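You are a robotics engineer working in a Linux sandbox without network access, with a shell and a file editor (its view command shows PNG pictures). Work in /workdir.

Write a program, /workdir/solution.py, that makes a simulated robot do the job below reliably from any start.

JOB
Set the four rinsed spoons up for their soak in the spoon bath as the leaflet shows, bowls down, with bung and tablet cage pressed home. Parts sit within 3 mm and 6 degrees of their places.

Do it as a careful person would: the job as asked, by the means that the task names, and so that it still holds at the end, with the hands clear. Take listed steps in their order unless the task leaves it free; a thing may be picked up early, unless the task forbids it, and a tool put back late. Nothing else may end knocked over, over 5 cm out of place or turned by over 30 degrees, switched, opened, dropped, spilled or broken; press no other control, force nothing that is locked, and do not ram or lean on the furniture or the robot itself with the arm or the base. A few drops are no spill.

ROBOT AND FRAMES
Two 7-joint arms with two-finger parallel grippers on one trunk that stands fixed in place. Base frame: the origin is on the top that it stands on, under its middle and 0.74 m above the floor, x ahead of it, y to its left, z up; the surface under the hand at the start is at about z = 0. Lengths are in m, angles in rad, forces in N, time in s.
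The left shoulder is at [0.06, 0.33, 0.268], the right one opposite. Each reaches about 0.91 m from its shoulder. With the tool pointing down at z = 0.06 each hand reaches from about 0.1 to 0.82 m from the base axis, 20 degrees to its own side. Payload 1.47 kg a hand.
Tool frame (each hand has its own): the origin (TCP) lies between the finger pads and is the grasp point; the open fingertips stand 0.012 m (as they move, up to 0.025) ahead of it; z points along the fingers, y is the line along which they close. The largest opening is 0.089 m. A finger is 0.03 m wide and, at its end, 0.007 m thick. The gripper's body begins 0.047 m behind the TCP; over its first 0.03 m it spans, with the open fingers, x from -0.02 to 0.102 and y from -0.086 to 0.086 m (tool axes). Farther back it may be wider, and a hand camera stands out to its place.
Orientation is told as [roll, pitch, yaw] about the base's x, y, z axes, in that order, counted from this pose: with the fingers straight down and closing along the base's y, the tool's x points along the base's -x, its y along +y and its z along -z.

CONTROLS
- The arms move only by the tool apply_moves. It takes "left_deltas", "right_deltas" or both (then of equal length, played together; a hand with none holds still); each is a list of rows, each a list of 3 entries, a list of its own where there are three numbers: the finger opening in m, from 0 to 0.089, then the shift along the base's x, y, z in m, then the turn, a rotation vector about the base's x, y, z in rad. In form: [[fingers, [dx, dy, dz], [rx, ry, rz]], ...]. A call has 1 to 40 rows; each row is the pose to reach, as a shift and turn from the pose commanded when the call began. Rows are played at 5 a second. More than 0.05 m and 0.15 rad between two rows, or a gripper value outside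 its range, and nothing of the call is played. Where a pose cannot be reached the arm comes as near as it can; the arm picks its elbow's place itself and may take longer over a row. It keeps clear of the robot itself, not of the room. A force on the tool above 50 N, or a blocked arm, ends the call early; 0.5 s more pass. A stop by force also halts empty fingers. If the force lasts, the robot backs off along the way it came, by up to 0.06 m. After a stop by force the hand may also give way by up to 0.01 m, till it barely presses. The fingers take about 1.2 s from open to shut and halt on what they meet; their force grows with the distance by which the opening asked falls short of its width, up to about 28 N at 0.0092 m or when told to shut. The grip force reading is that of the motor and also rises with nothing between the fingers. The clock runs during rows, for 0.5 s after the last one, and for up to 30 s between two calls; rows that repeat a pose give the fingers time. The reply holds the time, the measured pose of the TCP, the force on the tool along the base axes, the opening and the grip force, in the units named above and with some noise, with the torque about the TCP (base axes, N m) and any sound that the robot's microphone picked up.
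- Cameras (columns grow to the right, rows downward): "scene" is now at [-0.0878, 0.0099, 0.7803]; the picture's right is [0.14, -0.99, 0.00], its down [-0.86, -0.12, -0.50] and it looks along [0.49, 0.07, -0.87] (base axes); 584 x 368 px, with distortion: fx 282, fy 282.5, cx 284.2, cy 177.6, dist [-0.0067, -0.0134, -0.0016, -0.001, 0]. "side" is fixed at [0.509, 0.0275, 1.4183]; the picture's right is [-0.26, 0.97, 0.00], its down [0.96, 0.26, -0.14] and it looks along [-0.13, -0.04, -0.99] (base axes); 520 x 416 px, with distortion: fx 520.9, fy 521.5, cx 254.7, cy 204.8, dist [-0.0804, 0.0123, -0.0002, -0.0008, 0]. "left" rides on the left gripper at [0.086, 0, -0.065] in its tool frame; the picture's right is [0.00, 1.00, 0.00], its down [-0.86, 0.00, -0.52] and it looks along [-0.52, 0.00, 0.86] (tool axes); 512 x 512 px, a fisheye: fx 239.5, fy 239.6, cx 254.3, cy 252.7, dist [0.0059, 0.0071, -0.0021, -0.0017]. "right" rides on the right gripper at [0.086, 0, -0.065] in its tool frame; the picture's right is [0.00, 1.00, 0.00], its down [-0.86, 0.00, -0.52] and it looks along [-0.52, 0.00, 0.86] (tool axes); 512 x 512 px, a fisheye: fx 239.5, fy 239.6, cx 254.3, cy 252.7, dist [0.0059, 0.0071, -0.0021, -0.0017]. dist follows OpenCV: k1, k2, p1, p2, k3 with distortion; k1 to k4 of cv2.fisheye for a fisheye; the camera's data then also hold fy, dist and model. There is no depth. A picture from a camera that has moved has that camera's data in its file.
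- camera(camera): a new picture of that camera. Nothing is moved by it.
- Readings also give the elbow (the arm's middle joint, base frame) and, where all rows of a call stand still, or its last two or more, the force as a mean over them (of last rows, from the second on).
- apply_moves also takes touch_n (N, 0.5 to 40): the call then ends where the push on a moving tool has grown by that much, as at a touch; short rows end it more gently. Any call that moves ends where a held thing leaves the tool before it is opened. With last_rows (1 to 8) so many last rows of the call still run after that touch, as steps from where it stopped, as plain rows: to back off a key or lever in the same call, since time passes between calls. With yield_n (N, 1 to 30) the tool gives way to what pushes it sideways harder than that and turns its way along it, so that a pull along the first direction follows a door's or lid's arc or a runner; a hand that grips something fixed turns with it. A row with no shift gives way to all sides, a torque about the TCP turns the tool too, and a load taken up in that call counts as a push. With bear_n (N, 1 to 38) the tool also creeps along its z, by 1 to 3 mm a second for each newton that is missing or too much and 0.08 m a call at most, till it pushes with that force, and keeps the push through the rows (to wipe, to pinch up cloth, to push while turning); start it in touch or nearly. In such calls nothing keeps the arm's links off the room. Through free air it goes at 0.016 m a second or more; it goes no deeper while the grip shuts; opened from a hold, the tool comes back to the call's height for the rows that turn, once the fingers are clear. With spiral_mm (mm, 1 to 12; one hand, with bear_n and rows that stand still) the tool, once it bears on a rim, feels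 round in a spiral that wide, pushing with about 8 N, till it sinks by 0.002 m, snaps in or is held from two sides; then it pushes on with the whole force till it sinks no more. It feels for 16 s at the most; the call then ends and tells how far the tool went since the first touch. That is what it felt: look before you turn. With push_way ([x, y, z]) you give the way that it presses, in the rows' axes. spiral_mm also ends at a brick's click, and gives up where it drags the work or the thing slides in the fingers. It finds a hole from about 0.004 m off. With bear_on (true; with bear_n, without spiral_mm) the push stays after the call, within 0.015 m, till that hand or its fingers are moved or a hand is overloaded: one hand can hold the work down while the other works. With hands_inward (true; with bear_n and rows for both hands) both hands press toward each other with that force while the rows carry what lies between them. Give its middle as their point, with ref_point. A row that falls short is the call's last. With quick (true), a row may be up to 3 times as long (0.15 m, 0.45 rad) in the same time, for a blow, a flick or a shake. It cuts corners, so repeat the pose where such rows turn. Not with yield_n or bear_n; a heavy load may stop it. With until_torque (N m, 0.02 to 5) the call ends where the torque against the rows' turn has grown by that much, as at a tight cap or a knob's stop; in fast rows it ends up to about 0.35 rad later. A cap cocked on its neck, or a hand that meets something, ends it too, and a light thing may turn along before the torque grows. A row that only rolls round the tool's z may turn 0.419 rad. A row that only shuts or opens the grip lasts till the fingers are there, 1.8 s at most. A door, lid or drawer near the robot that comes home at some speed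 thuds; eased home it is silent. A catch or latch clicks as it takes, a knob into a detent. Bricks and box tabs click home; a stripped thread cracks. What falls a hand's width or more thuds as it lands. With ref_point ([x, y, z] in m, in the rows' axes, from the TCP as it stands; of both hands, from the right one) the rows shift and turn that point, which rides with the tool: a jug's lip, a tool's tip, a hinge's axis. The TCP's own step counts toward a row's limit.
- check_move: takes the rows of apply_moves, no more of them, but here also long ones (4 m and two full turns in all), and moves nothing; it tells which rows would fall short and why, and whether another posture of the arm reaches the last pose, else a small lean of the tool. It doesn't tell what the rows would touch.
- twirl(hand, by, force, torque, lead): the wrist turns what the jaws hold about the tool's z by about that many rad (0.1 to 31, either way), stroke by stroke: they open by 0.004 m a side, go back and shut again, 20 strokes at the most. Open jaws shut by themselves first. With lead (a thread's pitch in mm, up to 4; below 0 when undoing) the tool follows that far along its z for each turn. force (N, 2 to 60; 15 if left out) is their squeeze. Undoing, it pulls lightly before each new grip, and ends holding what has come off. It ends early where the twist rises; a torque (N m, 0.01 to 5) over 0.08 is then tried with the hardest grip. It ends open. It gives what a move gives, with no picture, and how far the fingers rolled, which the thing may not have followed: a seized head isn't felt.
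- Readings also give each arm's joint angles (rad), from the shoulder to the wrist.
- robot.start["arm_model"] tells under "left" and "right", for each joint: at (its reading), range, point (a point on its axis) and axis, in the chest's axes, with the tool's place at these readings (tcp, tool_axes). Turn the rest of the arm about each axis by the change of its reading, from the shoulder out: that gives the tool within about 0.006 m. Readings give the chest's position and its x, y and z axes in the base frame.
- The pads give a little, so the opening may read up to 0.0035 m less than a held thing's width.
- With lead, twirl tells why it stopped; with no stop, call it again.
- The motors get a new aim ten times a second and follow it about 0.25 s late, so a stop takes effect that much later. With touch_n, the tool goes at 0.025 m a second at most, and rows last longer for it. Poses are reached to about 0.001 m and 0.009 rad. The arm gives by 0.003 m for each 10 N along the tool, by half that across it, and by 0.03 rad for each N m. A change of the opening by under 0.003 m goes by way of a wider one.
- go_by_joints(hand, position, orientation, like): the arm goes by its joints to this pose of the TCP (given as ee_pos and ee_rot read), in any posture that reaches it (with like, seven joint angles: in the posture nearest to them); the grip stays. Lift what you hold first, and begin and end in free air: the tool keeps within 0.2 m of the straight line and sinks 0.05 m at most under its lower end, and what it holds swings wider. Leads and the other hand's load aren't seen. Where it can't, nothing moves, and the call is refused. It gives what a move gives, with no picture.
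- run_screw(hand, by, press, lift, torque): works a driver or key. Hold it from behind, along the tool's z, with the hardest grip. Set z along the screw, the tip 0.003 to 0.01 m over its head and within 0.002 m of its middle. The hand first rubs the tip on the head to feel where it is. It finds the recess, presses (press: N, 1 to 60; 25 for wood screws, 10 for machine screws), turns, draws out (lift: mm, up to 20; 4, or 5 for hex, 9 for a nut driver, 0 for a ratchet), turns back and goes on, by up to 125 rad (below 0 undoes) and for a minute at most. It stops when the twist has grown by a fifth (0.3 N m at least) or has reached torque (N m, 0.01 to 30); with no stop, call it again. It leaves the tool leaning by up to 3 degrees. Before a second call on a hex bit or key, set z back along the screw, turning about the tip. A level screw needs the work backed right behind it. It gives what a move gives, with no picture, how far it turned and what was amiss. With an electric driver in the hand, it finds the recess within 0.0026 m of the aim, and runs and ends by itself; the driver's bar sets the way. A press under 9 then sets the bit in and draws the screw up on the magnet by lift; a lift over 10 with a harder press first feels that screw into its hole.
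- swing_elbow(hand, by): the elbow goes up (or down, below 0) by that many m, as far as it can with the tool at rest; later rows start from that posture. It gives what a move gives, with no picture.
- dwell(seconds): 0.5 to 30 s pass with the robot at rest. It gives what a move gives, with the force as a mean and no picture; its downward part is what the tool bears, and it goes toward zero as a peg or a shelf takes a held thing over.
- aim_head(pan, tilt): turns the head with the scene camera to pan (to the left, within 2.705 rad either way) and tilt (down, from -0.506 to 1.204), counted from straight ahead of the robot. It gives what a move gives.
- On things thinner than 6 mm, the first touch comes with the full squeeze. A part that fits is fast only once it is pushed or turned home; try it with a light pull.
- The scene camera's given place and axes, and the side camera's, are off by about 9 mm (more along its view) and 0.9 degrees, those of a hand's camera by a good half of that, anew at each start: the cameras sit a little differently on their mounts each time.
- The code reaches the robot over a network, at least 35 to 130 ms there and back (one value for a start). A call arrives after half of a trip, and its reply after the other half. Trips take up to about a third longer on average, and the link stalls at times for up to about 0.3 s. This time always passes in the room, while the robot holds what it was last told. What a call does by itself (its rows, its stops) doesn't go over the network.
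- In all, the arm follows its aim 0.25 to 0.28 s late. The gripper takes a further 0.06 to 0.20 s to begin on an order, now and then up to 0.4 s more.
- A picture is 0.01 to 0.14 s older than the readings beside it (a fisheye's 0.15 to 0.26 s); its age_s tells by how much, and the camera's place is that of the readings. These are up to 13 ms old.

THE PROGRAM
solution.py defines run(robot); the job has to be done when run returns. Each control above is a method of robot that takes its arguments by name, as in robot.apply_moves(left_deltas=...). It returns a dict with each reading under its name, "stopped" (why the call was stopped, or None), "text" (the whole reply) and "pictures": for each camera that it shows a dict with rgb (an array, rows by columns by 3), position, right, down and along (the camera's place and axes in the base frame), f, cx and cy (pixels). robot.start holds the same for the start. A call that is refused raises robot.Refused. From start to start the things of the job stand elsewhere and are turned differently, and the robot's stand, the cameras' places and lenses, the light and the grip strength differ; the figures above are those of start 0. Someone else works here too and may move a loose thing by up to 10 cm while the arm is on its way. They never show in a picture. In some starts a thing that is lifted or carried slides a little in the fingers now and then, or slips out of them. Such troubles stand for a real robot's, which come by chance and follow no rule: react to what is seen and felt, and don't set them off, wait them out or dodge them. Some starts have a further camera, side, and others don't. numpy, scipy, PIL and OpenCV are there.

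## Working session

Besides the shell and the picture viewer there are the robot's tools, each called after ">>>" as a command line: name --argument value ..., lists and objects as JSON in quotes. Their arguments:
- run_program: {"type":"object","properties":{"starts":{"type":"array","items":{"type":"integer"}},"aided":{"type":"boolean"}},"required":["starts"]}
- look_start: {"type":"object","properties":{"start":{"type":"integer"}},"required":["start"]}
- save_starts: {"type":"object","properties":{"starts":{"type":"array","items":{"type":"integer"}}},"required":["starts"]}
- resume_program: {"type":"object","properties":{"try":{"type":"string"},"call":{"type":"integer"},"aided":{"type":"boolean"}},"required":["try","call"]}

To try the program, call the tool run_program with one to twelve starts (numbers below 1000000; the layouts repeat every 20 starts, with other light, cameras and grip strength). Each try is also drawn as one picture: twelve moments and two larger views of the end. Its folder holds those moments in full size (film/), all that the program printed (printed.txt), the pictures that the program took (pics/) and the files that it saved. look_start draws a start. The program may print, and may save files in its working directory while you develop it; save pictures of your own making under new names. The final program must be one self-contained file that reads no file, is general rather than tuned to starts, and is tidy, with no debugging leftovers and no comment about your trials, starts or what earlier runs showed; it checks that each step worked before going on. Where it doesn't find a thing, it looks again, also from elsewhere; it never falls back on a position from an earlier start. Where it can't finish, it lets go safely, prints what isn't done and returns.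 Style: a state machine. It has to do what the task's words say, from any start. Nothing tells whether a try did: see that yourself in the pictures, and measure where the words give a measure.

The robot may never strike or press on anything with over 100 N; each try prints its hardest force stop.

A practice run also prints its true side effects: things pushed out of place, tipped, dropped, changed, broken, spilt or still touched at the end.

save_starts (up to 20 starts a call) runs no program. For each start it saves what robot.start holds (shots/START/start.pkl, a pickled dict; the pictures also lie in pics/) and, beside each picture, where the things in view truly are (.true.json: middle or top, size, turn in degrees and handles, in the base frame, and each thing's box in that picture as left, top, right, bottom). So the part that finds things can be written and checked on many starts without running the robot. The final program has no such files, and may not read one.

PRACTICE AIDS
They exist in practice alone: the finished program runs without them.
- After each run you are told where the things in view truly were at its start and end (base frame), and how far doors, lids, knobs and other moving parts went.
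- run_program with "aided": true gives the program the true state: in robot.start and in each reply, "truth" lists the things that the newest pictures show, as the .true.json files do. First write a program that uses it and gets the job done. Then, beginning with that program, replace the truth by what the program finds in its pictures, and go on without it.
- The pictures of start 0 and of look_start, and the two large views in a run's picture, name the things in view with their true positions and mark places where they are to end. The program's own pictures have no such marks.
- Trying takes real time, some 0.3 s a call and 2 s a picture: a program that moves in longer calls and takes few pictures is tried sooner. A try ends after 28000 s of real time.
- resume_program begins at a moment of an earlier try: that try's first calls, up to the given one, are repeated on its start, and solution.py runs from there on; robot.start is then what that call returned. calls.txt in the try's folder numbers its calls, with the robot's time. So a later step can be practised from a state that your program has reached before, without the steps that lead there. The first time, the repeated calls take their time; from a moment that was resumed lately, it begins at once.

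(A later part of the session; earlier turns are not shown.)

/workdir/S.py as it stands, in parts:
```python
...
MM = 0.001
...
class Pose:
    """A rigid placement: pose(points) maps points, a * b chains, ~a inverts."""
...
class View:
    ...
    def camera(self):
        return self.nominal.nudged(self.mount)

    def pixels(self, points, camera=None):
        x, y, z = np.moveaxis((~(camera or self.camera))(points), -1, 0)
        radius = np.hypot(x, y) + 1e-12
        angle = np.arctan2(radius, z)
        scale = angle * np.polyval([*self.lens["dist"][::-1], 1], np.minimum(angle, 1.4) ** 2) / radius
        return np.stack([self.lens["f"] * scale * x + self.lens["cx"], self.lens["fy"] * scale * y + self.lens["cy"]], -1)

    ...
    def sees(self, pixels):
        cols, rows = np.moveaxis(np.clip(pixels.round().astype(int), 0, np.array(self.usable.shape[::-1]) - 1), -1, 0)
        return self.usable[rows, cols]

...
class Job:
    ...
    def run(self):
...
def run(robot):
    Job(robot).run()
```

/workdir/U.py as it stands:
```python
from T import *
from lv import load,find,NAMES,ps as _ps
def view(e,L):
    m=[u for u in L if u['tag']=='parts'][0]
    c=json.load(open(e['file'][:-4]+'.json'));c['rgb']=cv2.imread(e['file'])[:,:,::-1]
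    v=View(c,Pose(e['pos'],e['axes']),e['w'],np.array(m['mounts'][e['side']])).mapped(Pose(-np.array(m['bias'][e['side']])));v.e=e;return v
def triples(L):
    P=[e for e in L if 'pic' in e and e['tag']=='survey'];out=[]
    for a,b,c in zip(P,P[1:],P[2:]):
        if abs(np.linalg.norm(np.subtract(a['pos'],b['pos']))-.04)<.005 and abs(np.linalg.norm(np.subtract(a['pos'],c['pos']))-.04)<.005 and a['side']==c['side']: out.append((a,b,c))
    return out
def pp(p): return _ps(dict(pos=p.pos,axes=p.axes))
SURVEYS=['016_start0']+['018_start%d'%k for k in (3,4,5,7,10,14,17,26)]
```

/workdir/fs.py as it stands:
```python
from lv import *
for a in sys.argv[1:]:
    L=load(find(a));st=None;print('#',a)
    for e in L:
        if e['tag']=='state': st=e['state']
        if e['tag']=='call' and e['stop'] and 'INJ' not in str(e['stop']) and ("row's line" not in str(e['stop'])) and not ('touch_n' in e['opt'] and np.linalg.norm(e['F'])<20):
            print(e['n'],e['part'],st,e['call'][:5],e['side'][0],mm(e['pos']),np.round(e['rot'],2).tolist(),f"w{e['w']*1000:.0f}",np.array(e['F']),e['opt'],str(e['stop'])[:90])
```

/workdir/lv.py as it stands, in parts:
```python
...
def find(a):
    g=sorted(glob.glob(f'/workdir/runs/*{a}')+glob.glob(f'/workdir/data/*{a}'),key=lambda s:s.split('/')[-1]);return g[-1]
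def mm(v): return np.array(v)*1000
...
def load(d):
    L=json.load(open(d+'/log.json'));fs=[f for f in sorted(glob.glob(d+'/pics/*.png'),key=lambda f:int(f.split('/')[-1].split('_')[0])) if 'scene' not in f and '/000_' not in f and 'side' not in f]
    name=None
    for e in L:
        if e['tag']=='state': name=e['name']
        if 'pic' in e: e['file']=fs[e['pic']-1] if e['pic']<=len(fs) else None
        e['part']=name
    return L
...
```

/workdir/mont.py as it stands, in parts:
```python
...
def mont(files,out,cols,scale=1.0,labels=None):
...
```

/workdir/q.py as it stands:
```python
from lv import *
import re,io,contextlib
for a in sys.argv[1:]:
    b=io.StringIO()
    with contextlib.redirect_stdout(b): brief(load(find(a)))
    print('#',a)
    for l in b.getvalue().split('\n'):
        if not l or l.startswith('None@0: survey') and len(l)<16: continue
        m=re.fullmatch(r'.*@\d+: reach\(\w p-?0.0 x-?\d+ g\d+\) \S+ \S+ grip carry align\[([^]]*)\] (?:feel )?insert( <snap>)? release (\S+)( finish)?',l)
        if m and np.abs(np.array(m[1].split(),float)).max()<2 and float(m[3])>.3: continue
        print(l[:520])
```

```bash
cd /workdir && python3 q.py 022_start{33,36,38} | cut -c1-900; python3 fs.py 022_start{31,32,33,36,38,40,41,42,46,48,49,55} | cut -c1-250
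```

```text
# 022_start33
tablet@133: reach(l p0.0 x0 g0) 0.57 0.32 grip withdraw find q1.27/t0 q1.15/t0 reach(r p0.0 x0 g5) 0.60 0.56 grip carry align[-0.7 -0.2 -0.3] insert release 0.56
second brown spoon@392: reach(r p0.0 x12 g6) 0.63 0.64 grip carry !411:stopped in row 13 (right  put_back dropped find !412:stopped in row 1 (right h q1.31/t0 q1.02/t25 inspect 0.71 0.61 reach(r p-0.0 x12 g-2) 0.54 0.53 grip withdraw find q1.13/t0 q0.95/t153 inspect 0.74 0.62 reach(l PINCH p-0.0 x-28 g6) 0.56 0.54 grip offer put_back dropped find q0.25/t64 q0.14/t0 q0.21/t65 q0.23/t48 q0.15/t52 <thud, thud> q0.27/t165 q0.11/t49 q0.39/t162 q0.33/t147 q0.25/t164 refused681 q1.86/t0 q1.48/t0 inspect 0.74 0.34
first brown spoon@731: reach(l p0.0 x12 g3) 0.47 0.45 grip withdraw find q1.05/t179 q0.97/t179 inspect 0.75 reach(r PINCH p0.0 x-28 g-3) 0.61 0.61 grip offer take_over 0.46 0.52 carry align[ 0.2 -0.3  0.1] insert release 0.65
second brown spoon@868: reach(r PINCH p0.6 x-14 g6) 0.79 withdraw find q1.43/t0 q1.37/t0 reach(l PINCH p0.6 x-14 g6) 0.82 0.77 grip offer take_over 0.44 0.40 carry align nobath put_back <thud> find q1.98/t0 q1.91/t1 reach(r p0.0 x12 g28) 0.79 0.79 grip carry align[ 0.5 -0.3 -0.2] insert release 0.67
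red spoon@1058: reach(r p0.0 x12 g6) 0.76 0.76 grip carry align[-0.4  0.8 -0.4] insert release 0.72 inspect 0.74 0.64 0.68 0.78
weight bar@1109: reach(l p0.0 x0 g14) 0.52 0.49 grip carry align[-0.2 -0.4 -0.7] feel insert missed carry align[-5.8  0.2 -0.3] feel missed carry align[-1.6 -0.   0.3] feel missed carry align[-0.   0.1  0.3] feel insert release 0.49 reach(l p0.0 x0 g16) 0.48 0.47 grip carry align[-1.9 -0.1  0. ] feel insert release 0.45 inspect 0.72 0.58 0.64 0.75 0.19 reach(r p-0.0 x0 g17) 0.40 0.38 grip carry align[-0.1  0.1  6. ] feel insert release 0.36 reach(r p-0.0 x0 g16) 0.41 0.35 grip carry align[-0.1  0.2 -0.1] feel inser
red spoon@1469: reach(r p0.0 x12 g0) 0.73 0.72 grip put_back find q2.10/t0 q1.72/t0
second brown spoon@1540: reach(l p0.0 x12 g1) 0.65 0.61 grip put_back find q2.28/t0 q2.20/t0 reach(l p0.0 x12 g23) 0.79 0.79 grip carry !1633:stopped in row 6 (left ha align dropped find q0.14/t0 q0.12/t170 q0.37/t0 q0.23/t0 q0.52/t0 q0.27/t0 q0.32/t56 q1.50/t174 q1.44/t173 inspect 0.73 0.62 reach(l PINCH p-0.0 x78 g5) 0.71 0.71 grip offer take_over 0.50 0.55 carry align[ 0.1  1.  -1. ] insert release 0.65
red spoon@1854: reach(r p0.0 x12 g22) 0.79 0.78 grip carry align[ 1.2 -0.2 -0.3] insert release 0.72 inspect 0.72 0.62 0.68 0.78
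weight bar@1906: reach(r p0.0 x0 g27) 0.49 0.50 grip carry align[ 0.1  0.3 -0.2] feel insert release 0.61 inspect 0.70 0.59 0.66 0.78 0.20 reach(r p-0.0 x0 g18) 0.62 0.54 grip carry align[12.1 -0.2 -0. ] feel missed carry align[ 0.   0.1 10.2] feel insert release 0.58 inspect 0.71 0.60 0.66 0.78 0.25 finish
# 022_start36
white spoon@276: reach(r p0.0 x12 g6) 0.59 0.60 grip carry align[-3.   1.6  4. ] insert release 0.67
first brown spoon@312: reach(r p0.0 x12 g6) 0.71 0.69 grip carry put_back dropped find q1.76/t0 q1.47/t180 inspect 0.66 reach(r PINCH p-0.0 x75 g12) 0.65 0.65 grip offer take_over 0.55 0.57 carry align[-0.7 -0.8 -0.6] insert release 0.71
red spoon@481: reach(r p0.0 x12 g6) 0.75 0.74 grip carry align[-0.5  1.4 -0.5] insert release 0.77 inspect 0.65 0.70 0.67 0.72
weight bar@528: reach(r p0.0 x0 g10) 0.50 0.50 grip carry align[0.1 0.3 4.2] feel missed carry align[ 0.2 -0.1 -0.4] feel missed carry align[ 0.2  0.  -0.2] feel missed carry align[ 3.8 -0.   0.1] feel missed carry align[-3.6  0.1 -0. ] feel missed carry align[ 3.6 -0.4  0.1] feel missed put_back find q0.98/t0 q1.26/t0 reach(l p0.0 x0 g17) 0.40 0.45 grip carry align[-1.4  0.1 -0.2] feel insert missed carry align[-6.5 -0.  -0.2] feel missed carry align[-0.  -0.1 -0.2] feel insert missed carry align[-0.2  0.2  0.2] f
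red spoon@849: reach(l p0.0 x12 g1) 0.76 0.73 grip put_back find q2.25/t0 q2.13/t0 reach(l p0.0 x12 g34) 0.74 0.74 grip carry align[-1.1 -1.2  0. ] insert release 0.76 inspect 0.68 0.70 0.65 0.72
weight bar@962: reach(r p0.0 x0 g24) 0.52 0.47 grip carry align[-0.6  0.2  0.2] feel insert missed put_back find q0.57/t0 q1.21/t0 reach(l p0.0 x0 g17) 0.37 0.49 grip carry align[-1.   0.1 -0.1] feel insert release 0.39 reach(l p-0.0 x0 g16) 0.44 0.43 grip carry align[-1.8 -0.   0.1] feel insert release 0.52 reach(l p-0.0 x0 g16) 0.53 0.46 grip carry align[-0.3  0.1  0.3] feel insert release 0.49 reach(l p-0.0 x0 g16) 0.46 0.42 grip carry align[-0.3  0.1  0.3] feel insert release 0.52 reach(l p-0.0 x0 g16) 0.53 0.5
red spoon@1322: reach(r p-0.0 x12 g1) 0.78 0.77 grip put_back find q2.17/t0 q2.06/t0 reach(r p0.0 x12 g31) 0.80 0.80 grip carry align[-0.1 -0.1 -0.2] insert release 0.76 inspect 0.65 0.66 0.66 0.72 GIVEUP
weight bar@1426: stop finish
# 022_start38
bung@101: reach(r p0.0 x0 g23) 0.60 0.67 grip carry align[-0.7  0.5  1.9] insert missed carry align[-0.   0.2  0.1] insert <snap> release 0.44
white comb@259: reach(l p0.0 x0 g12) 0.51 0.53 grip carry align[-0.8 -1.   2.1] feel insert release 0.62
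red spoon@435: reach(r p0.0 x12 g6) 0.76 0.75 grip carry align[ 2.   0.2 -0.4] insert release 0.75 inspect 0.73 0.73 0.73 0.80
weight bar@497: reach(l p0.0 x0 g10) 0.43 0.49 grip carry align[-0.4 -1.1 -0.6] feel insert missed carry align[ 8.6 -0.  -0.4] feel missed carry align[-0.  -0.1 -0.3] feel insert missed carry align[ 7.1  0.1 -0.2] feel missed carry align[-0.6 -0.  -0.1] feel missed carry align[ 3.1 -0.3 -0.1] feel missed put_back find q0.80/t1 q1.30/t0 reach(r p0.0 x0 g23) 0.37 0.48 grip carry align[-0.1  0.8 -0.2] feel insert missed carry align[-8.5 -0.1  0.4] feel insert missed carry align[-5.9  0.2  0.3] feel insert release 0.50
red spoon@772: reach(l p-0.0 x12 g1) 0.73 0.70 grip put_back find q1.94/t0 q1.79/t0 reach(r p0.0 x12 g34) 0.81 0.81 grip carry !851:stopped in row 6 (right h put_back dropped find q2.13/t0 q1.99/t0 inspect 0.74 0.66 0.69 reach(r p0.0 x12 g34) 0.79 0.80 grip carry !921:stopped in row 12 (right  put_back dropped find q0.41/t14 q0.42/t16 q1.03/t167 q0.92/t163 inspect 0.71 0.73 0.73 reach(r PINCH p-0.0 x-25 g17) 0.57 0.59 grip offer take_over 0.57 0.52 carry align[ 0.4 -0.1 -0. ] insert release 0.78 inspect 0.73 0.65 0
weight bar@1094: reach(l p0.0 x0 g25) 0.40 0.38 grip carry !1113:stopped in row 6 (left ha put_back dropped find q0.67/t0 q1.08/t0 inspect 0.70 0.69 0.71 0.77 reach(l p0.0 x0 g24) 0.37 0.56 grip carry align[-1.  -1.1 -0.3] feel missed carry align[-6.5 -0.1  3.9] feel insert release 0.65 inspect 0.69 0.61 0.62 0.71 0.39 reach(l p-0.0 x0 g16) 0.64 0.62 grip put_back find q0.75/t2 q1.08/t0
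white spoon@1292: reach(r p-0.0 x12 g3) 0.66 0.69 grip put_back find q0.74/t68 q0.40/t61 q0.96/t0 q0.94/t0 reach(r p0.0 x12 g34) 0.58 0.62 grip carry !1419:stopped in row 5 (right h put_back dropped find q0.87/t171 q0.78/t173 inspect 0.76 0.75 0.80 reach(r PINCH p0.0 x-62 g34) 0.53 0.54 grip offer take_over 0.48 0.49 carry align[ 9.2 -0.2 -0.2] insert missed carry align[ 1.7 -0.1 -0.2] insert missed carry align[ 0.6  0.2 -0.2] insert missed carry align[-0.5  0.1  0.1] insert missed carry align[ 1.7 -0.1 -0.1] inser
weight bar@1734: reach(r p0.0 x0 g23) 0.46 0.40 grip carry align[-0.3  0.6 -0.2] feel missed carry align[ 7.1  0.  -0.3] feel insert release 0.55 inspect 0.72 0.66 0.64 0.74 0.41 finish
# 022_start31
# 022_start32
# 022_start33
411 second brown spoon carry apply r [294.5 -11.1 111.3] [0.0, 0.0, -3.09] w0 [ 0.1  0.3 -0.9] {} stopped in row 13 (right hand): the held thing left the tool; the commanded pose is now th
412 second brown spoon find apply r [294.6 -11.  111.4] [0.0, 0.0, -3.09] w0 [-0.2 -0.6  0.5] {} stopped in row 1 (right hand): the held thing left the tool; the commanded pose is now the
1334 weight bar feel apply r [264.2  14.4 114.4] [0.0, 0.1, -1.53] w0 [-0.1  0.2  0.5] {} stopped in row 2 (right hand): the held thing left the tool; the commanded pose is now the
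1633 second brown spoon carry apply l [443.  245.9 255.1] [0.01, -0.0, -1.57] w0 [-0.3  0.9  1.8] {} stopped in row 6 (left hand): the held thing left the tool; the commanded pose is now the 
# 022_start36
# 022_start38
851 red spoon carry apply r [ 440.2 -243.1  104.4] [0.0, -0.0, -1.06] w0 [1.3 0.2 1.1] {} stopped in row 6 (right hand): the held thing left the tool; the commanded pose is now the
921 red spoon carry apply r [296.5 -52.2 113.8] [0.0, 0.0, -2.21] w0 [-0.2 -0.9  0.1] {} stopped in row 12 (right hand): the held thing left the tool; the commanded pose is now th
1113 weight bar carry apply l [421.2   8.3 120.3] [0.0, -0.01, -1.58] w0 [ 0.5  0.1 -0.7] {} stopped in row 6 (left hand): the held thing left the tool; the commanded pose is now the 
1419 white spoon carry apply r [ 453.4 -233.8  111.7] [-0.0, 0.01, -3.14] w0 [ 0.2 -0.6  0.5] {} stopped in row 5 (right hand): the held thing left the tool; the commanded pose is now the
# 022_start40
# 022_start41
# 022_start42
# 022_start46
# 022_start48
# 022_start49
# 022_start55
453 weight bar carry apply l [333.2 219.5 116.7] [0.0, 0.0, -3.14] w0 [-0.2 -0.1 -0.3] {} stopped in row 6 (left hand): the held thing left the tool; the commanded pose is now the 
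```

```bash
cd /workdir && python3 lv.py 022_start42 556 602 | grep -v check | cut -c1-200; python3 lv.py 022_start46 535 570 | grep -v check | cut -c1-200; python3 - <<'E'
from lv import *
im=[]
for r in ('022_start42','022_start46'):
    L=load(find(r));P=[e for e in L if 'pic' in e];im.append(np.hstack([cv2.imread(e['file']) for e in (P[-5],P[-4],P[-2])]))
cv2.imwrite('pics/a.png',np.vstack(im))
E
```

```text
557 pic 90 l
   refine weight bar [331.9 320.1   3.7] y0.4 t0.0 0.48
557 == grip weight bar [331.9 320.1   3.7] y0.4 t0.0
558 apply l t655 [332.5 320.5  86.8] [0.0, 0.0, -3.14] w26.1 [-0.3 -0.1  0.5]
559 apply l t658 [332.6 320.8  42.6] [0.0, -0.0, -3.14] w26.1 [-0.6  0.3 -0.3] {'touch_n': 4}
560 apply l t659 [331.8 320.8  41.1] [-0.0, -0.0, -3.13] w26.1 [ 0.  -0.2 -1.6] {'touch_n': 4}
561 apply l t660 [332.1 320.3  41.3] [-0.0, -0.0, -3.14] w8.0 [ 0.  -1.4 -0.5]
562 apply l t661 [332.1 320.3  41.3] [-0.0, -0.0, -3.14] w8.0 [ 0.7 -2.4  0.4]
562 == carry weight bar 
563 apply l t663 [331.2 319.5 123. ] [-0.0, -0.0, -3.13] w8.0 [ 0.8 -0.8 -1.4]
566 apply l t666 [250.9  67.4 124.1] [-0.0, 0.0, 1.65] w8.0 [ 0.4  0.1 -2.8]
566 == align weight bar 
568 pic 91 l
   bath True [233.3  67.1   0. ] y94.5 t0.1
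569 apply l t669 [250.   68.6 103.7] [0.0, 0.0, 1.65] w8.0 [ 0.5  0.5 -2.4]
571 pic 92 l
   bath True [233.1  67.1   0.2] y94.5 t0.1
   held [-0.2  0.  38.7] [ 1.4  0.7 38.5]
571 == feel weight bar 
572 apply l t672 [251.4  67.9 109.6] [0.0, 0.11, 1.65] w8.0 [-0.1  0.3 -1.8]
573 apply l t674 [251.4  68.   90.5] [0.0, 0.11, 1.65] w8.0 [ 0.3  0.1 -1.5] {'touch_n': 3}
574 apply l t675 [250.7  69.7  90.8] [0.0, 0.11, 1.65] w8.0 [ 0.5 -0.2 -2.1] {'touch_n': 2} stopped in row 5 (left hand): 
575 apply l t676 [251.3  68.9  91.5] [0.0, 0.12, 1.65] w8.0 [ 0.1  0.2 -2.3]
576 apply l t679 [252.   64.6  77.8] [0.0, 0.02, 1.66] w8.0 [0.3 1.2 1.6] {'touch_n': 5}
576 == insert weight bar 
577 apply l t681 [252.1  65.   76. ] [0.0, 0.02, 1.66] w8.0 [-1.1  0.3 -2.2] {'touch_n': 4} stopped in row 2 (left hand): 
578 apply l t682 [252.3  64.2  75.9] [0.0, 0.01, 1.65] w8.0 [ 0.3 -0.5 -1.5] {'touch_n': 4} stopped in row 2 (left hand): 
579 apply l t683 [252.3  64.1  75.9] [0.0, 0.01, 1.65] w8.0 [ 0.4  0.3 -1.2] {'touch_n': 3} stopped in row 2 (left hand): 
579 == release weight bar 
580 apply l t684 [252.3  64.1  75.8] [0.0, 0.0, 1.65] w16.3 [-1.1 -0.3 -0.6]
581 apply l t686 [251.5  64.7 139.2] [0.0, 0.0, 1.65] w16.3 [ 0.2  0.2 -0.7]
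582 apply l t687 [252.7  64.6 159.7] [-0.0, 0.0, 1.65] w60.1 [ 0.8 -0.4  0. ]
584 pic 93 l
   bath True [233.4  68.1  -0. ] y94.4 t0.1
   refine weight bar [251.1  69.9  31.1] y-85.6 t0.1 0.56
584 == choose weight bar [251.1  69.9  31.1] y-85.6 t0.1
584 == inspect weight bar 
585 apply l t690 [250.9  65.1 278.3] [-0.0, 0.01, 1.65] w60.1 [-0.7  0.7  0.2]
586 go_by l t692 [300.  500.9 359.1] [0.0, 0.0, 1.9] w60.1 [ 0.5 -0.6  0.4]
589 apply r t694 [ 341.  -266.   361.5] [0.0, -0.0, -1.9] w88.7 [ 0.3 -0.8  0.8]
590 apply r t696 [ 340.  -265.5  260.8] [0.0, 0.44, -2.14] w88.7 [-0.1  0.3  0. ]
591 apply r t698 [186.4 -78.3 259.6] [0.0, 0.45, -2.14] w88.7 [-0.2 -0.2  0. ]
592 apply r t700 [219.2 -32.1 145. ] [-0.0, 0.45, -2.14] w88.7 [0.3 0.6 0.5]
594 pic 94 r
595 apply r t702 [269.4 -63.1 145.6] [-0.0, 0.45, -2.14] w88.7 [-0.5  0.   0.3]
597 pic 95 r
598 apply r t705 [269.6   0.4 144.4] [-0.0, 0.45, -2.14] w88.7 [0.  0.6 0.1]
600 pic 96 r
   bath True [234.1  66.9  -0.1] y94.4 t0.2
   refine white spoon [240.8  -1.8  25.7] y-176.0 t0.1 0.72
   refine first brown spoon [237.2  43.1  24.5] y-175.8 t0.1 0.64
   refine second brown spoon [234.3  90.7  24.2] y-175.4 t0.1 0.61
   refine red spoon [229.6 136.6  24.4] y-176.1 t0.1 0.70
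   refine weight bar [250.6  66.   31.3] y-87.0 t0.2 0.29
600 == choose weight bar [250.6  66.   31.3] y-87.0 t0.2
600 == finish weight bar 
601 apply r t708 [237.  -50.5 282. ] [-0.0, 0.45, -2.14] w88.7 [ 0.5  0.8 -0.6]
602 go_by r t710 [ 299.8 -500.4  360.7] [0.0, 0.01, -1.9] w88.7 [-0.1  0.6 -0.1]
536 pic 90 l
   refine weight bar [283.8 318.7  -0.3] y13.2 t0.0 0.45
536 == grip weight bar [283.8 318.7  -0.3] y13.2 t0.0
537 apply l t632 [283.4 318.7  83.2] [0.0, -0.0, -2.92] w26.1 [ 1.8 -0.3  0. ]
538 apply l t635 [284.4 318.7  39.5] [0.0, 0.0, -2.92] w26.1 [0.  0.9 0.5] {'touch_n': 4}
539 apply l t636 [283.3 318.8  38.4] [0.0, 0.0, -2.92] w26.1 [ 0.  -0.8  0.5] {'touch_n': 4}
540 apply l t637 [283.5 318.9  37.9] [0.0, 0.0, -2.91] w8.1 [0.8 0.7 0. ]
541 apply l t638 [283.5 318.8  37.9] [0.0, 0.0, -2.91] w8.1 [0.  0.1 1.2]
541 == carry weight bar 
542 apply l t640 [282.7 318.7 124.2] [0.0, -0.0, -2.91] w8.1 [-0.6 -0.7 -2.7]
545 apply l t643 [234.5  35.  122.8] [0.0, 0.0, 1.83] w8.1 [-1.1 -0.7 -1.9]
545 == align weight bar 
547 pic 91 l
   bath True [216.9  32.4   0.2] y104.5 t0.1
548 apply l t646 [233.3  37.4 103.9] [0.0, 0.0, 1.83] w8.1 [ 0.5 -0.2 -3.2]
550 pic 92 l
   bath True [217.   32.4   0.3] y104.5 t0.1
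   held [ 0.2  0.  38.8] [ 0.3  0.5 38.5]
550 == feel weight bar 
551 apply l t648 [234.6  35.  110.1] [-0.0, 0.1, 1.82] w8.1 [-0.1 -0.5 -1.7]
552 apply l t650 [234.9  35.   91.2] [-0.0, 0.1, 1.82] w8.1 [ 0.4 -0.2 -2.3] {'touch_n': 3}
553 apply l t652 [233.8  36.5  92.1] [-0.0, 0.1, 1.82] w8.1 [ 0.8  0.1 -2.5] {'touch_n': 2} stopped in row 5 (left hand): 
554 apply l t653 [235.   36.8  92.2] [0.01, 0.11, 1.81] w8.1 [ 0.4 -0.3 -2. ]
555 apply l t656 [235.4  32.7  79.1] [0.0, 0.02, 1.82] w8.1 [0.1 0.7 0.8] {'touch_n': 5}
555 == insert weight bar 
556 apply l t657 [235.7  32.7  77.3] [0.0, 0.01, 1.82] w8.1 [-0.5 -0.3 -0.7] {'touch_n': 4} stopped in row 3 (left hand): 
557 apply l t658 [235.8  32.6  76.9] [0.0, 0.01, 1.82] w8.1 [-1.   0.1 -2. ] {'touch_n': 4} stopped in row 2 (left hand): 
558 apply l t659 [235.3  32.5  76.3] [0.0, 0.0, 1.82] w8.1 [-1.3 -0.1  0.5] {'touch_n': 3} stopped in row 2 (left hand): 
558 == release weight bar 
559 apply l t661 [235.3  32.6  76.3] [0.0, 0.0, 1.82] w17.7 [0.9 0.3 0. ]
560 apply l t663 [235.7  32.5 139.2] [0.0, 0.0, 1.82] w17.7 [ 0.3 -0.5  0.4]
561 apply l t664 [235.5  32.4 159. ] [0.0, 0.0, 1.82] w60.1 [-0.9  0.1 -1.1]
563 pic 93 l
   bath True [216.9  32.7  -0. ] y104.5 t0.1
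   refine weight bar [233.2  38.9  31.1] y-75.9 t0.1 0.54
563 == choose weight bar [233.2  38.9  31.1] y-75.9 t0.1
563 == inspect weight bar 
564 apply l t667 [235.4  34.6 279.6] [0.0, 0.0, 1.82] w60.1 [-0.1 -0.7 -0.2]
565 go_by l t670 [300.3 499.6 358.9] [-0.0, -0.0, 1.9] w60.1 [ 0.8 -0.5 -0.4]
568 apply r t672 [ 340.6 -273.9  359.1] [0.0, -0.0, -1.9] w88.2 [ 0.1 -0.3 -0.8]
569 apply r t674 [ 340.2 -274.9  300.9] [-0.0, 0.45, -2.15] w88.2 [0.2 0.2 0.1]
570 apply r t676 [174.8 -97.4 300.5] [0.01, 0.45, -2.15] w88.2 [-0.7  0.5  0.4]
```

View /workdir/pics/a.png

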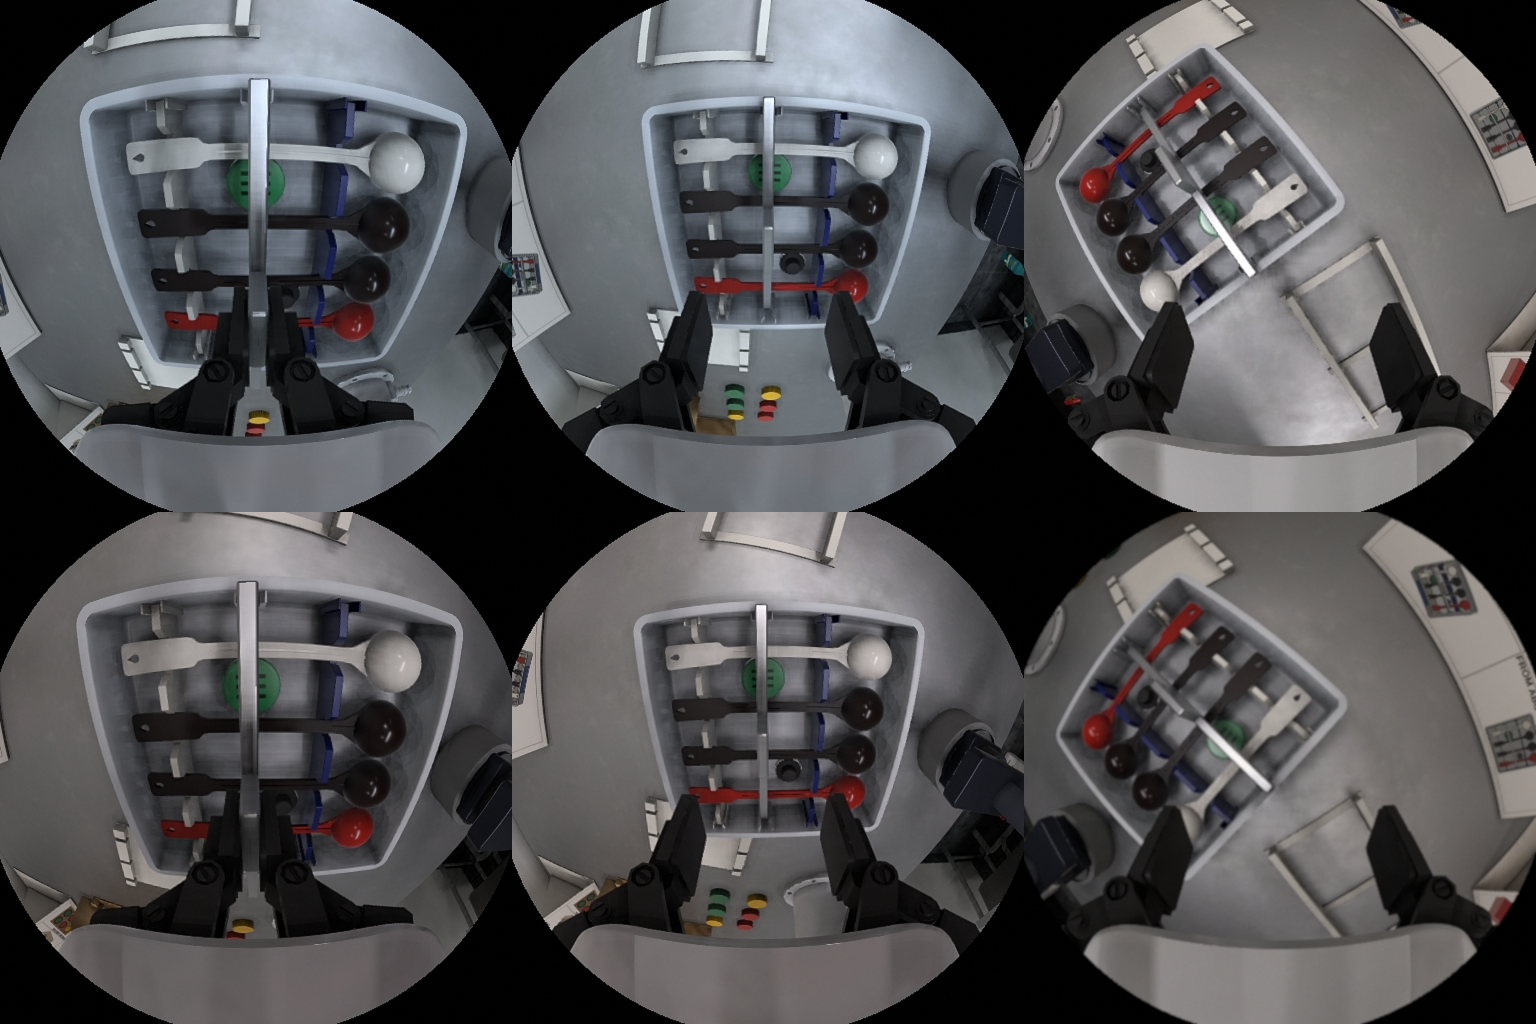

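```bash
cd /workdir && cat > t_feel.py <<'E'
from lv import *
import os
def feels(run):
    L=load(find(run));out=[]
    for i,e in enumerate(L):
        if e['tag']=='state' and e['state']=='feel':
            C=[]
            for u in L[i+1:]:
                if u['tag']=='state': nxt=u;break
                if u['tag']=='call': C.append(u)
            b=e['bath'];B=np.array(b['axes']);loc=lambda c:(np.array(c['pos'])-b['pos'])@B*1000
            hp=[u for u in L[:i] if u['tag']=='held_pose'][-1]
            s=f"{run[-7:]} {e['name'][:6]} n{e['n']} dh{mm(hp['best']['pos'])-mm(hp['held']['pos'])} "
            for c in C[1:]: s+=f" {loc(c)}{'!' if c['stop'] else ''}"
            if len(C)>2: s+=f" F{(np.array(C[2]['F'])-C[1]['F'])@B}"
            k=[u for u in L[i+1:] if u['tag']=='state'][:2]
            out.append(s+' '+' '.join(u['state'] for u in k))
    return out
if __name__=='__main__':
    for r in sys.argv[2:]:
        for s in feels(r):
            if sys.argv[1] in s: print(s)
E
python3 t_feel.py weight 022_start{31,32,41,42,46,48,49,55,40,36} | cut -c1-220 | head -50
```

```text
start31 weight n594 dh[-1.   0.5 -0.5]  [  1.1 -16.6  91.5] [  1.  -17.3  91.2]! [  0.1 -17.7  92.5] [ -2.2 -16.5  86. ]! F[ 0.4 -0.1  0. ] missed carry
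start31 weight n609 dh[-7.2  0.1 -0. ]  [  5.1 -16.   92.5] [ -3.2 -16.7  93.2]! [ -2.9 -16.6  92.8] [  1.  -15.9  77.9] F[-0.   0.2 -1.7] insert release
start32 weight n569 dh[-0.2  0.1 -0.4]  [ -1.6 -17.1  91.3] [  4.1 -16.9  90.4]! [  3.2 -16.7  91. ] [ -0.1 -16.8  77. ] F[-2.2 -0.5  0.9] insert release
start41 weight n451 dh[0.  0.2 0.1]  [ -1.1 -16.7  92.3] [ -0.5 -16.6  92. ]! [ -0.9 -16.8  92.8] [ -5.3 -16.6  78.5] F[ 0.6 -0.7 -0.2] insert missed
start41 weight n466 dh[-8.4 -0.1  0.3]  [  4.9 -17.   93.5] [  2.4 -17.4  93.3]! [  2.7 -16.3  92.7] [  7.8 -16.9  80.1] F[-0.5 -0.3  0.6] insert release
start41 weight n519 dh[13.2 -0.3  0.2]  [-15.5 -17.9  94.2] [ -3.3 -17.7  94.1] [ -3.3 -17.8  94. ] [ -7.6 -16.8  79.2] F[-0.2  0.2  0.2] insert release
start42 weight n571 dh[ 1.5  0.7 -0.2]  [ -0.6 -18.2  90.3] [  1.1 -17.6  90.6]! [  0.3 -18.1  91.3] [ -4.  -18.5  77.6] F[-0.3 -0.2 -0.6] insert release
start46 weight n550 dh[ 0.   0.5 -0.3]  [ -1.9 -17.9  91. ] [ -0.2 -17.2  91.9]! [ -0.2 -18.4  92. ] [ -4.3 -17.8  78.9] F[ 0.2 -0.5 -0.2] insert release
start48 weight n443 dh[-1.2 -0.7 -0.2]  [ -2.5 -18.3  91.3] [  4.6 -17.9  90.7]! [  4.4 -18.   90.6] [ -0.1 -17.4  77.2] F[ 0.7  0.8 -1.1] insert release
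start49 weight n503 dh[ 0.1 -0.8 -0.6]  [  1.7 -18.2  91. ] [ -4.8 -17.6  91.9]! [ -3.8 -17.1  91.5] [ -1.3 -17.   82.7]! F[-1.1  0.1  0.1] missed carry
start49 weight n517 dh[ 0.5  0.2 -0.2]  [ -3.4 -17.9  91.6] [  4.5 -17.8  91.9]! [  4.1 -17.4  91.8] [  0.8 -17.5  77. ] F[-1.2 -0.3  0.7] insert release
start55 weight n523 dh[ 0.7  0.9 -0.2]  [  1.6 -16.1  91.6] [ -0.2 -16.6  91.4]! [  0.8 -16.6  93.1] [  3.4 -16.9  85. ]! F[ 1.1 -0.3  0.2] missed carry
start55 weight n537 dh[ 5.8 -0.  -0.1]  [ -2.3 -15.9  92.4] [ -1.6 -15.5  92.4]! [ -2.6 -16.6  92.7] [ -6.2 -16.   79.3] F[ 0.1 -0.2 -0.5] insert missed
start55 weight n553 dh[-6.7  0.1 -0.1]  [  2.3 -16.2  91.6] [-10.  -16.4  91.5] [ -9.4 -16.1  91. ] [ -5.2 -15.5  78.1] F[ 0.9  0.3 -0.2] insert missed
start55 weight n568 dh[-5.4  0.  -0.1]  [  2.6 -15.3  92.2] [  0.7 -16.   91.9]! [  1.7 -16.2  93. ] [  5.4 -16.6  79.9] F[-0.   0.1  1.2] insert missed
start55 weight n584 dh[9.4 0.1 0.1]  [ -1.8 -15.8  91. ] [ -7.8 -16.   91.5]! [ -7.8 -15.5  90.9] [ -3.  -15.4  79.8] F[ 0.6  0.1 -0.4] insert release
start40 weight n446 dh[-0.2 -1.1 -0.5]  [  2.1 -18.8  92.3] [  1.5 -18.5  91.9]! [  2.1 -18.4  92.6] [  6.6 -17.4  79.3] F[ 1.  -0.7  0.5] insert missed
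start40 weight n461 dh[ 8.3 -0.1 -0.2]  [ -3.7 -18.9  91.7] [ -2.8 -18.8  91.7]! [ -3.4 -17.7  92. ] [ -7.5 -18.4  78.9] F[ 0.1 -0.5 -1.1] insert missed
start40 weight n475 dh[-9.6  0.   0.2]  [ -0.8 -18.7  91.5] [  6.9 -18.3  91.9]! [  6.6 -17.8  91.3] [  4.2 -17.5  85.1]! F[-0.1 -0.1 -0.8] missed carry
start40 weight n490 dh[-0.5 -0.1  0.2]  [  4.2 -18.5  92. ] [ -7.9 -19.   92.4] [ -6.8 -18.9  91.7] [ -2.9 -18.3  78.5] F[-0.2 -0.9  0. ] insert release
start40 weight n527 dh[-0.2 -1.4  2. ]  [  2.1 -18.7  94.2] [-10.2 -18.5  95.5] [ -9.6 -18.4  94.7] [ -4.6 -18.6  81.6] F[0.1 0.7 0.7] insert release
start40 weight n583 dh[-9.2 -1.2  0. ]  [ 11.6 -17.3  92.8] [  0.3 -18.1  93.4] [  1.4 -18.6  92.8] [  4.  -18.4  79.7] F[ 1.  -0.1 -0.4] insert release
start40 weight n843 dh[-0.6  0.  -0.4]  [ -3.1 -16.9  93.8] [  2.7 -16.4  93.4]! [  2.1 -17.1  92.5] [ -2.  -16.6  78.9] F[-0.4  0.2 -1. ] insert release
start36 weight n556 dh[0.1 0.3 4.2]  [ -1.1 -17.7 105.5]! missed carry
start36 weight n568 dh[ 0.2 -0.1 -0.4]  [  2.9 -16.5 105.9]! missed carry
start36 weight n580 dh[ 0.2  0.  -0.2]  [ -0.7 -17.9 103.1]! missed carry
start36 weight n592 dh[ 3.8 -0.   0.1]  [  6.9 -16.8 111.5]! missed carry
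start36 weight n604 dh[-3.6  0.1 -0. ]  [ -1.  -17.2 102.2]! missed carry
start36 weight n616 dh[ 3.6 -0.4  0.1]  [  6.7 -17.9 110.9]! missed put_back
start36 weight n689 dh[-1.4  0.1 -0.2]  [  0.5 -16.3  92. ] [  1.6 -16.7  91.6]! [  1.6 -17.6  92.5] [ -2.7 -17.5  79.2] F[-2.  -1.  -0.3] insert missed
start36 weight n705 dh[-6.5 -0.  -0.2]  [  4.4 -16.1  91.6]! missed carry
start36 weight n717 dh[-0.  -0.1 -0.2]  [  0.2 -16.8  90.8] [  4.  -17.2  92.2]! [  3.8 -17.   91.5] [ -1.3 -17.6  78.3] F[-0.2  0.1 -0.7] insert missed
start36 weight n733 dh[-0.2  0.2  0.2]  [ -2.5 -17.2  92.6] [  3.8 -16.3  93. ]! [  3.8 -16.2  92.5] [  0.2 -16.3  78.7] F[-0.1 -0.5 -0.3] insert missed
start36 weight n749 dh[-5.6 -0.1  0.3]  [  2.3 -16.5  91.1] [  3.7 -17.1  90.4]! [  3.6 -17.   92.2] [ -1.5 -16.7  77.9] F[-1.7  0.3  0.6] insert missed
start36 weight n764 dh[-6.2  0.1  0.3]  [  5.7 -16.6  94. ] [ -4.4 -17.   93.3] [ -2.9 -16.   92.4] [ -0.7 -17.5  79. ] F[-0.3  0.6  0.4] insert release
start36 weight n988 dh[-0.6  0.2  0.2]  [  2.2 -17.7  92.7] [  0.9 -19.1  94.6]! [  1.5 -17.9  94.3] [  5.8 -15.8  80.6] F[0.8 0.2 0.6] insert missed
start36 weight n1062 dh[-1.   0.1 -0.1]  [ -1.9 -16.5  92.1] [ -0.4 -17.4  93. ]! [ -1.5 -17.4  93.4] [ -3.8 -15.9  79.6] F[-1.   0.6 -0.9] insert release
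start36 weight n1098 dh[-1.8 -0.   0.1]  [  1.4 -17.5  92.6] [ 10.8 -15.1  91.9] [ 10.7 -16.3  91.5] [  5.9 -16.8  78.3] F[0.7 0.6 1.2] insert release
start36 weight n1134 dh[-0.3  0.1  0.3]  [  1.1 -16.5  91.7] [-10.4 -16.9  91.3] [-10.5 -16.8  90.5] [ -6.3 -17.1  77.6] F[0.3 0.4 0.1] insert release
start36 weight n1170 dh[-0.3  0.1  0.3]  [ -1.5 -17.   92.2] [  5.2 -17.2  92.4]! [  5.1 -18.   92.1] [  0.9 -17.   77.3] F[-1.8  2.1  0.3] insert release
start36 weight n1206 dh[ 2.3 -0.2  7.1]  [ -0.3 -16.4  98.7] [-12.2 -17.6 100.3] [-11.8 -17.9  99. ] [ -6.9 -18.8  85.2] F[0.3 1.  0.6] insert release
start36 weight n1241 dh[-1.6 -0.  -0. ]  [ -0.3 -17.7  91.1] [ 11.4 -16.4  91.1] [ 10.4 -16.4  91.5] [  6.3 -17.5  78.7] F[ 0.3 -1.   0. ] insert release
```

```bash
cd /workdir && python3 - <<'E'
from U import *
from mont import mont
ims=[]
for r in ('022_start42','022_start32','022_start55'):
    L=load(find(r));m=[u for u in L if u['tag']=='parts'][0]
    P=[e for e in L if 'pic' in e and e['tag'] in('align','release') and e['part'] in('bung','tablet','tablet cage')]
    bath=Pose(**m['bath']);c=[]
    for e in P:
        v=view(e,L)
        for sx in(1,-1):
            p=bath(np.array([sx*0.098,-0.017,0.04]));px=v.pixels(p[None])
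            if v.sees(px)[0]: c.append((np.linalg.norm(v.camera.pos-p),v,px[0],sx))
    c.sort(key=lambda t:t[0])
    for d,v,px,sx in c[:2]:
        x,y=px.astype(int);K=6;H=40
        im=cv2.resize(cv2.getRectSubPix(v.rgb[:,:,::-1].copy(),(2*H,2*H),(float(x),float(y))),None,fx=K,fy=K,interpolation=cv2.INTER_CUBIC)
        im=(255*np.clip(im/np.percentile(im,99.5),0,1)).astype(np.uint8)
        for z,col in((45,(0,0,255)),(52,(0,255,0))):
            for xx in((94,102.5) if z==45 else (102.5,)):
                for yy in(-23,-11):
                    q=(v.pixels(bath(np.array([[sx*xx,yy,z]])*MM))[0]-[x,y]+H)*K
                    cv2.circle(im,tuple(q.astype(int).tolist()),2,col,-1)
        ims.append(im)
mont(ims,'pics/a.png',3)
E
```

```text
(no output)
```

View /workdir/pics/a.png

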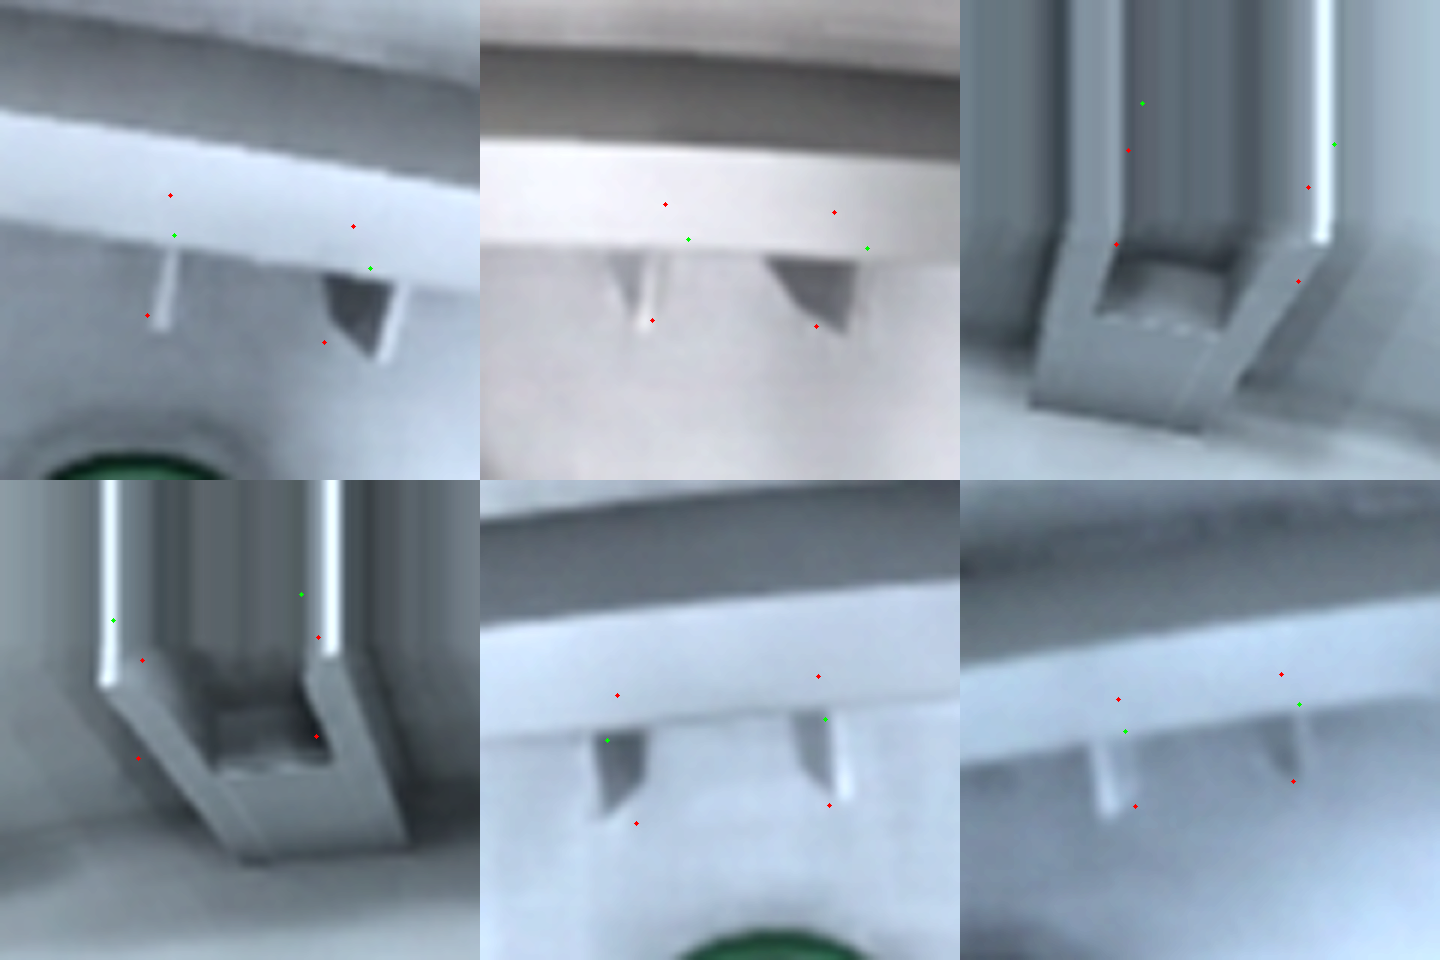

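```bash
cd /workdir && python3 t_feel.py blue 022_start{31,32,41,42,46,48,49,55,40,36,33,38} | cut -c1-220; python3 t_feel.py white 022_start{31,32,41,42,46,48,49,55,40,36,33,38} | cut -c1-220;  python3 t_feel.py weight 018_start{3,4,5,7,10,14,17,26} 016_start0| cut -c1-220; python3 - <<'E'
from lv import *
L=load(find('022_start42'))
for e in L:
    if e['tag']=='call' and e['n'] in(574,577): print(e['stop'],e['text'])
E
```

```text
start31 blue c n228 dh[ 1.6  0.4 -0.3]  [-1.4 32.5 89.4] [ 5.7 33.5 91. ]! [ 5.5 33.5 89.9] [ 0.3 34.6 77. ] F[-1.  -0.6 -0.6] insert release
start32 blue c n221 dh[ 0.2 -0.1  0. ]  [-1.8 33.1 88.9] [ 4.8 32.8 89.5]! [ 4.7 32.9 89.4] [ 0.6 33.5 75.4] F[-0.6  0.1 -1.7] insert release
start41 blue c n231 dh[-0.3  0.3 -0.4]  [-2.2 32.3 89.8] [ 5.6 33.6 90.9]! [ 5.6 33.6 90.9] [ 0.6 33.1 75.8] F[-0.4  0.6  0.6] insert release
start42 blue c n299 dh[ 0.5  0.8 -0.4]  [-1.4 32.5 89.5] [ 5.5 31.8 89.9]! [ 4.4 32.8 89.8] [ 1.5 32.6 75.6] F[0.  0.6 0.3] insert release
start46 blue c n281 dh[-0.1  0.3 -0.5]  [-37.5  32.8  84.9] [-44.8  33.   84.9]! [-43.7  32.7  85.5] [-40.7  33.2  75.5] F[-0.1 -1.1 -0.5] insert release
start48 blue c n226 dh[-1.  -0.7 -0.5]  [-2.7 32.4 89.5] [ 5.3 31.6 89.1]! [ 4.3 32.2 88.7] [ 0.4 33.2 75.1] F[ 0.6 -0.1 -0.9] insert release
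start49 blue c n281 dh[-1.1 -0.8 -0.3]  [-0.6 32.  89. ] [ 6.  32.6 88.4]! [ 5.  32.4 88.4] [ 1.4 32.9 74.5] F[-0.2 -0.  -1.3] insert release
start55 blue c n231 dh[ 0.   0.6 -0.1]  [ 2.5 33.1 90.6] [-4.8 33.1 90.3]! [-3.5 33.6 90.1] [-0.5 34.2 79.8]! F[-1.4  0.6  0.3] missed carry
start55 blue c n245 dh[ 0.4  0.8 -0.2]  [-2.3 34.3 89.5] [ 4.1 34.7 89.1]! [ 3.3 34.4 90.1] [ 0.3 34.6 75.9] F[ 1.1 -0.4  1.3] insert release
start40 blue c n227 dh[-0.8 -1.   0.1]  [-2.6 32.9 88.8] [ 4.9 32.5 88.6]! [ 4.2 32.  88.8] [ 1.4 32.7 74.2] F[-0.6  0.   0.4] insert release
start36 blue c n227 dh[-0.  -0.2 -0.2]  [-2.5 33.1 89.6] [ 4.5 33.8 89. ]! [ 4.5 33.8 89. ] [ 0.6 34.3 76.5] F[-0.2  0.4 -0.7] insert release
start33 blue c n276 dh[-0.1  0.7 -0.3]  [-51.8  32.4  84.2] [-58.9  32.2  84.5]! [-57.9  32.1  84.4] [-54.5  32.4  76.4] F[-1.   0.2  0.6] insert release
start38 blue c n247 dh[-1.2 -1.  -0. ]  [ 1.  34.6 88.1] [-6.5 34.  87. ]! [-5.3 33.8 87.9] [-2.7 34.1 74.7] F[0.5 0.4 1. ] insert release
start31 white  n265 dh[ 0.6  0.4 -0.1]  [ -1.3 -67.8  90.3] [  5.3 -67.6  90. ]! [  4.4 -67.8  89.9] [  0.  -67.3  76.1] F[-0.8 -0.1  0.6] insert release
start32 white  n257 dh[ 0.1 -0.  -0.1]  [  2.2 -66.9  89.2] [ -4.4 -66.9  89.1]! [ -3.4 -66.8  89.3] [ -0.2 -67.1  75.1] F[0.1 0.7 1.1] insert release
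start41 white  n268 dh[-0.1  0.3 -0.3]  [  0.6 -66.9  88.8] [ -4.3 -66.2  89. ]! [ -3.2 -66.2  88.8] [ -0.1 -66.7  74.8] F[-0.2 -0.5 -1.2] insert release
start42 white  n335 dh[ 0.6  1.  -0. ]  [ -0.9 -68.4  88.9] [  6.2 -68.2  89.5]! [  5.1 -67.4  89.3] [  1.3 -68.3  74. ] F[0.1 0.3 0.8] insert release
start46 white  n317 dh[-0.2  0.3 -0.4]  [  2.4 -67.1  89.1] [ -4.3 -67.7  88.9]! [ -3.  -67.8  89. ] [  0.5 -67.3  75.3] F[ 0.8 -0.3  0.9] insert release
start48 white  n264 dh[-0.7 -0.4 -0.4]  [ -0.7 -66.9  89.8] [  5.2 -67.6  89. ]! [  4.6 -67.1  90.1] [  0.  -67.3  75.3] F[-1.5  0.2  0.4] insert release
start49 white  n320 dh[-0.5  1.4 -0.3]  [-44.  -67.9  85.1] [-51.8 -68.7  85.1]! [-51.8 -68.7  85. ] [-48.3 -68.2  75.9] F[ 0.9 -0.1  1.5] insert release
start55 white  n281 dh[-0.1  1.1 -0.5]  [ -1.4 -66.2  89.6] [  5.2 -65.7  90.2]! [  3.9 -66.1  89.8] [  0.1 -65.8  75.8] F[-0.6  0.3  2. ] insert release
start40 white  n264 dh[-1.5 -0.9 -0.4]  [ -1.5 -67.8  88.5] [  5.8 -67.5  87.8]! [  5.  -67.8  88.8] [  1.9 -67.7  75.1] F[ 0.1 -0.3 -0.5] insert release
start36 white  n264 dh[-0.4  0.2 -0.3]  [  3.5 -66.7  90.8] [ -4.7 -67.8  89.5]! [ -4.2 -67.7  90.1] [  0.2 -67.8  76.8] F[-1.8  1.   0.6] insert release
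start33 white  n313 dh[-1.4 -0.4 -0.2]  [ -0.8 -67.   90.5] [  6.1 -67.8  89.8]! [  4.6 -66.8  91. ] [  1.5 -66.8  76.6] F[ 0.4 -0.4  0.2] insert release
start38 white  n284 dh[-0.8 -1.   2.1]  [  1.1 -67.3  90.7] [ -6.2 -65.7  91. ]! [ -6.2 -65.7  90.9] [ -1.6 -65.8  76.9] F[0.4 1.  0.6] insert release
stopped in row 5 (left hand): the force on the tool changed by as much as was asked; the commanded pose now lies on the row's line, as far along as the tool got []
stopped in row 2 (left hand): the force on the tool changed by as much as was asked; the commanded pose now lies on the row's line, as far along as the tool got []
```

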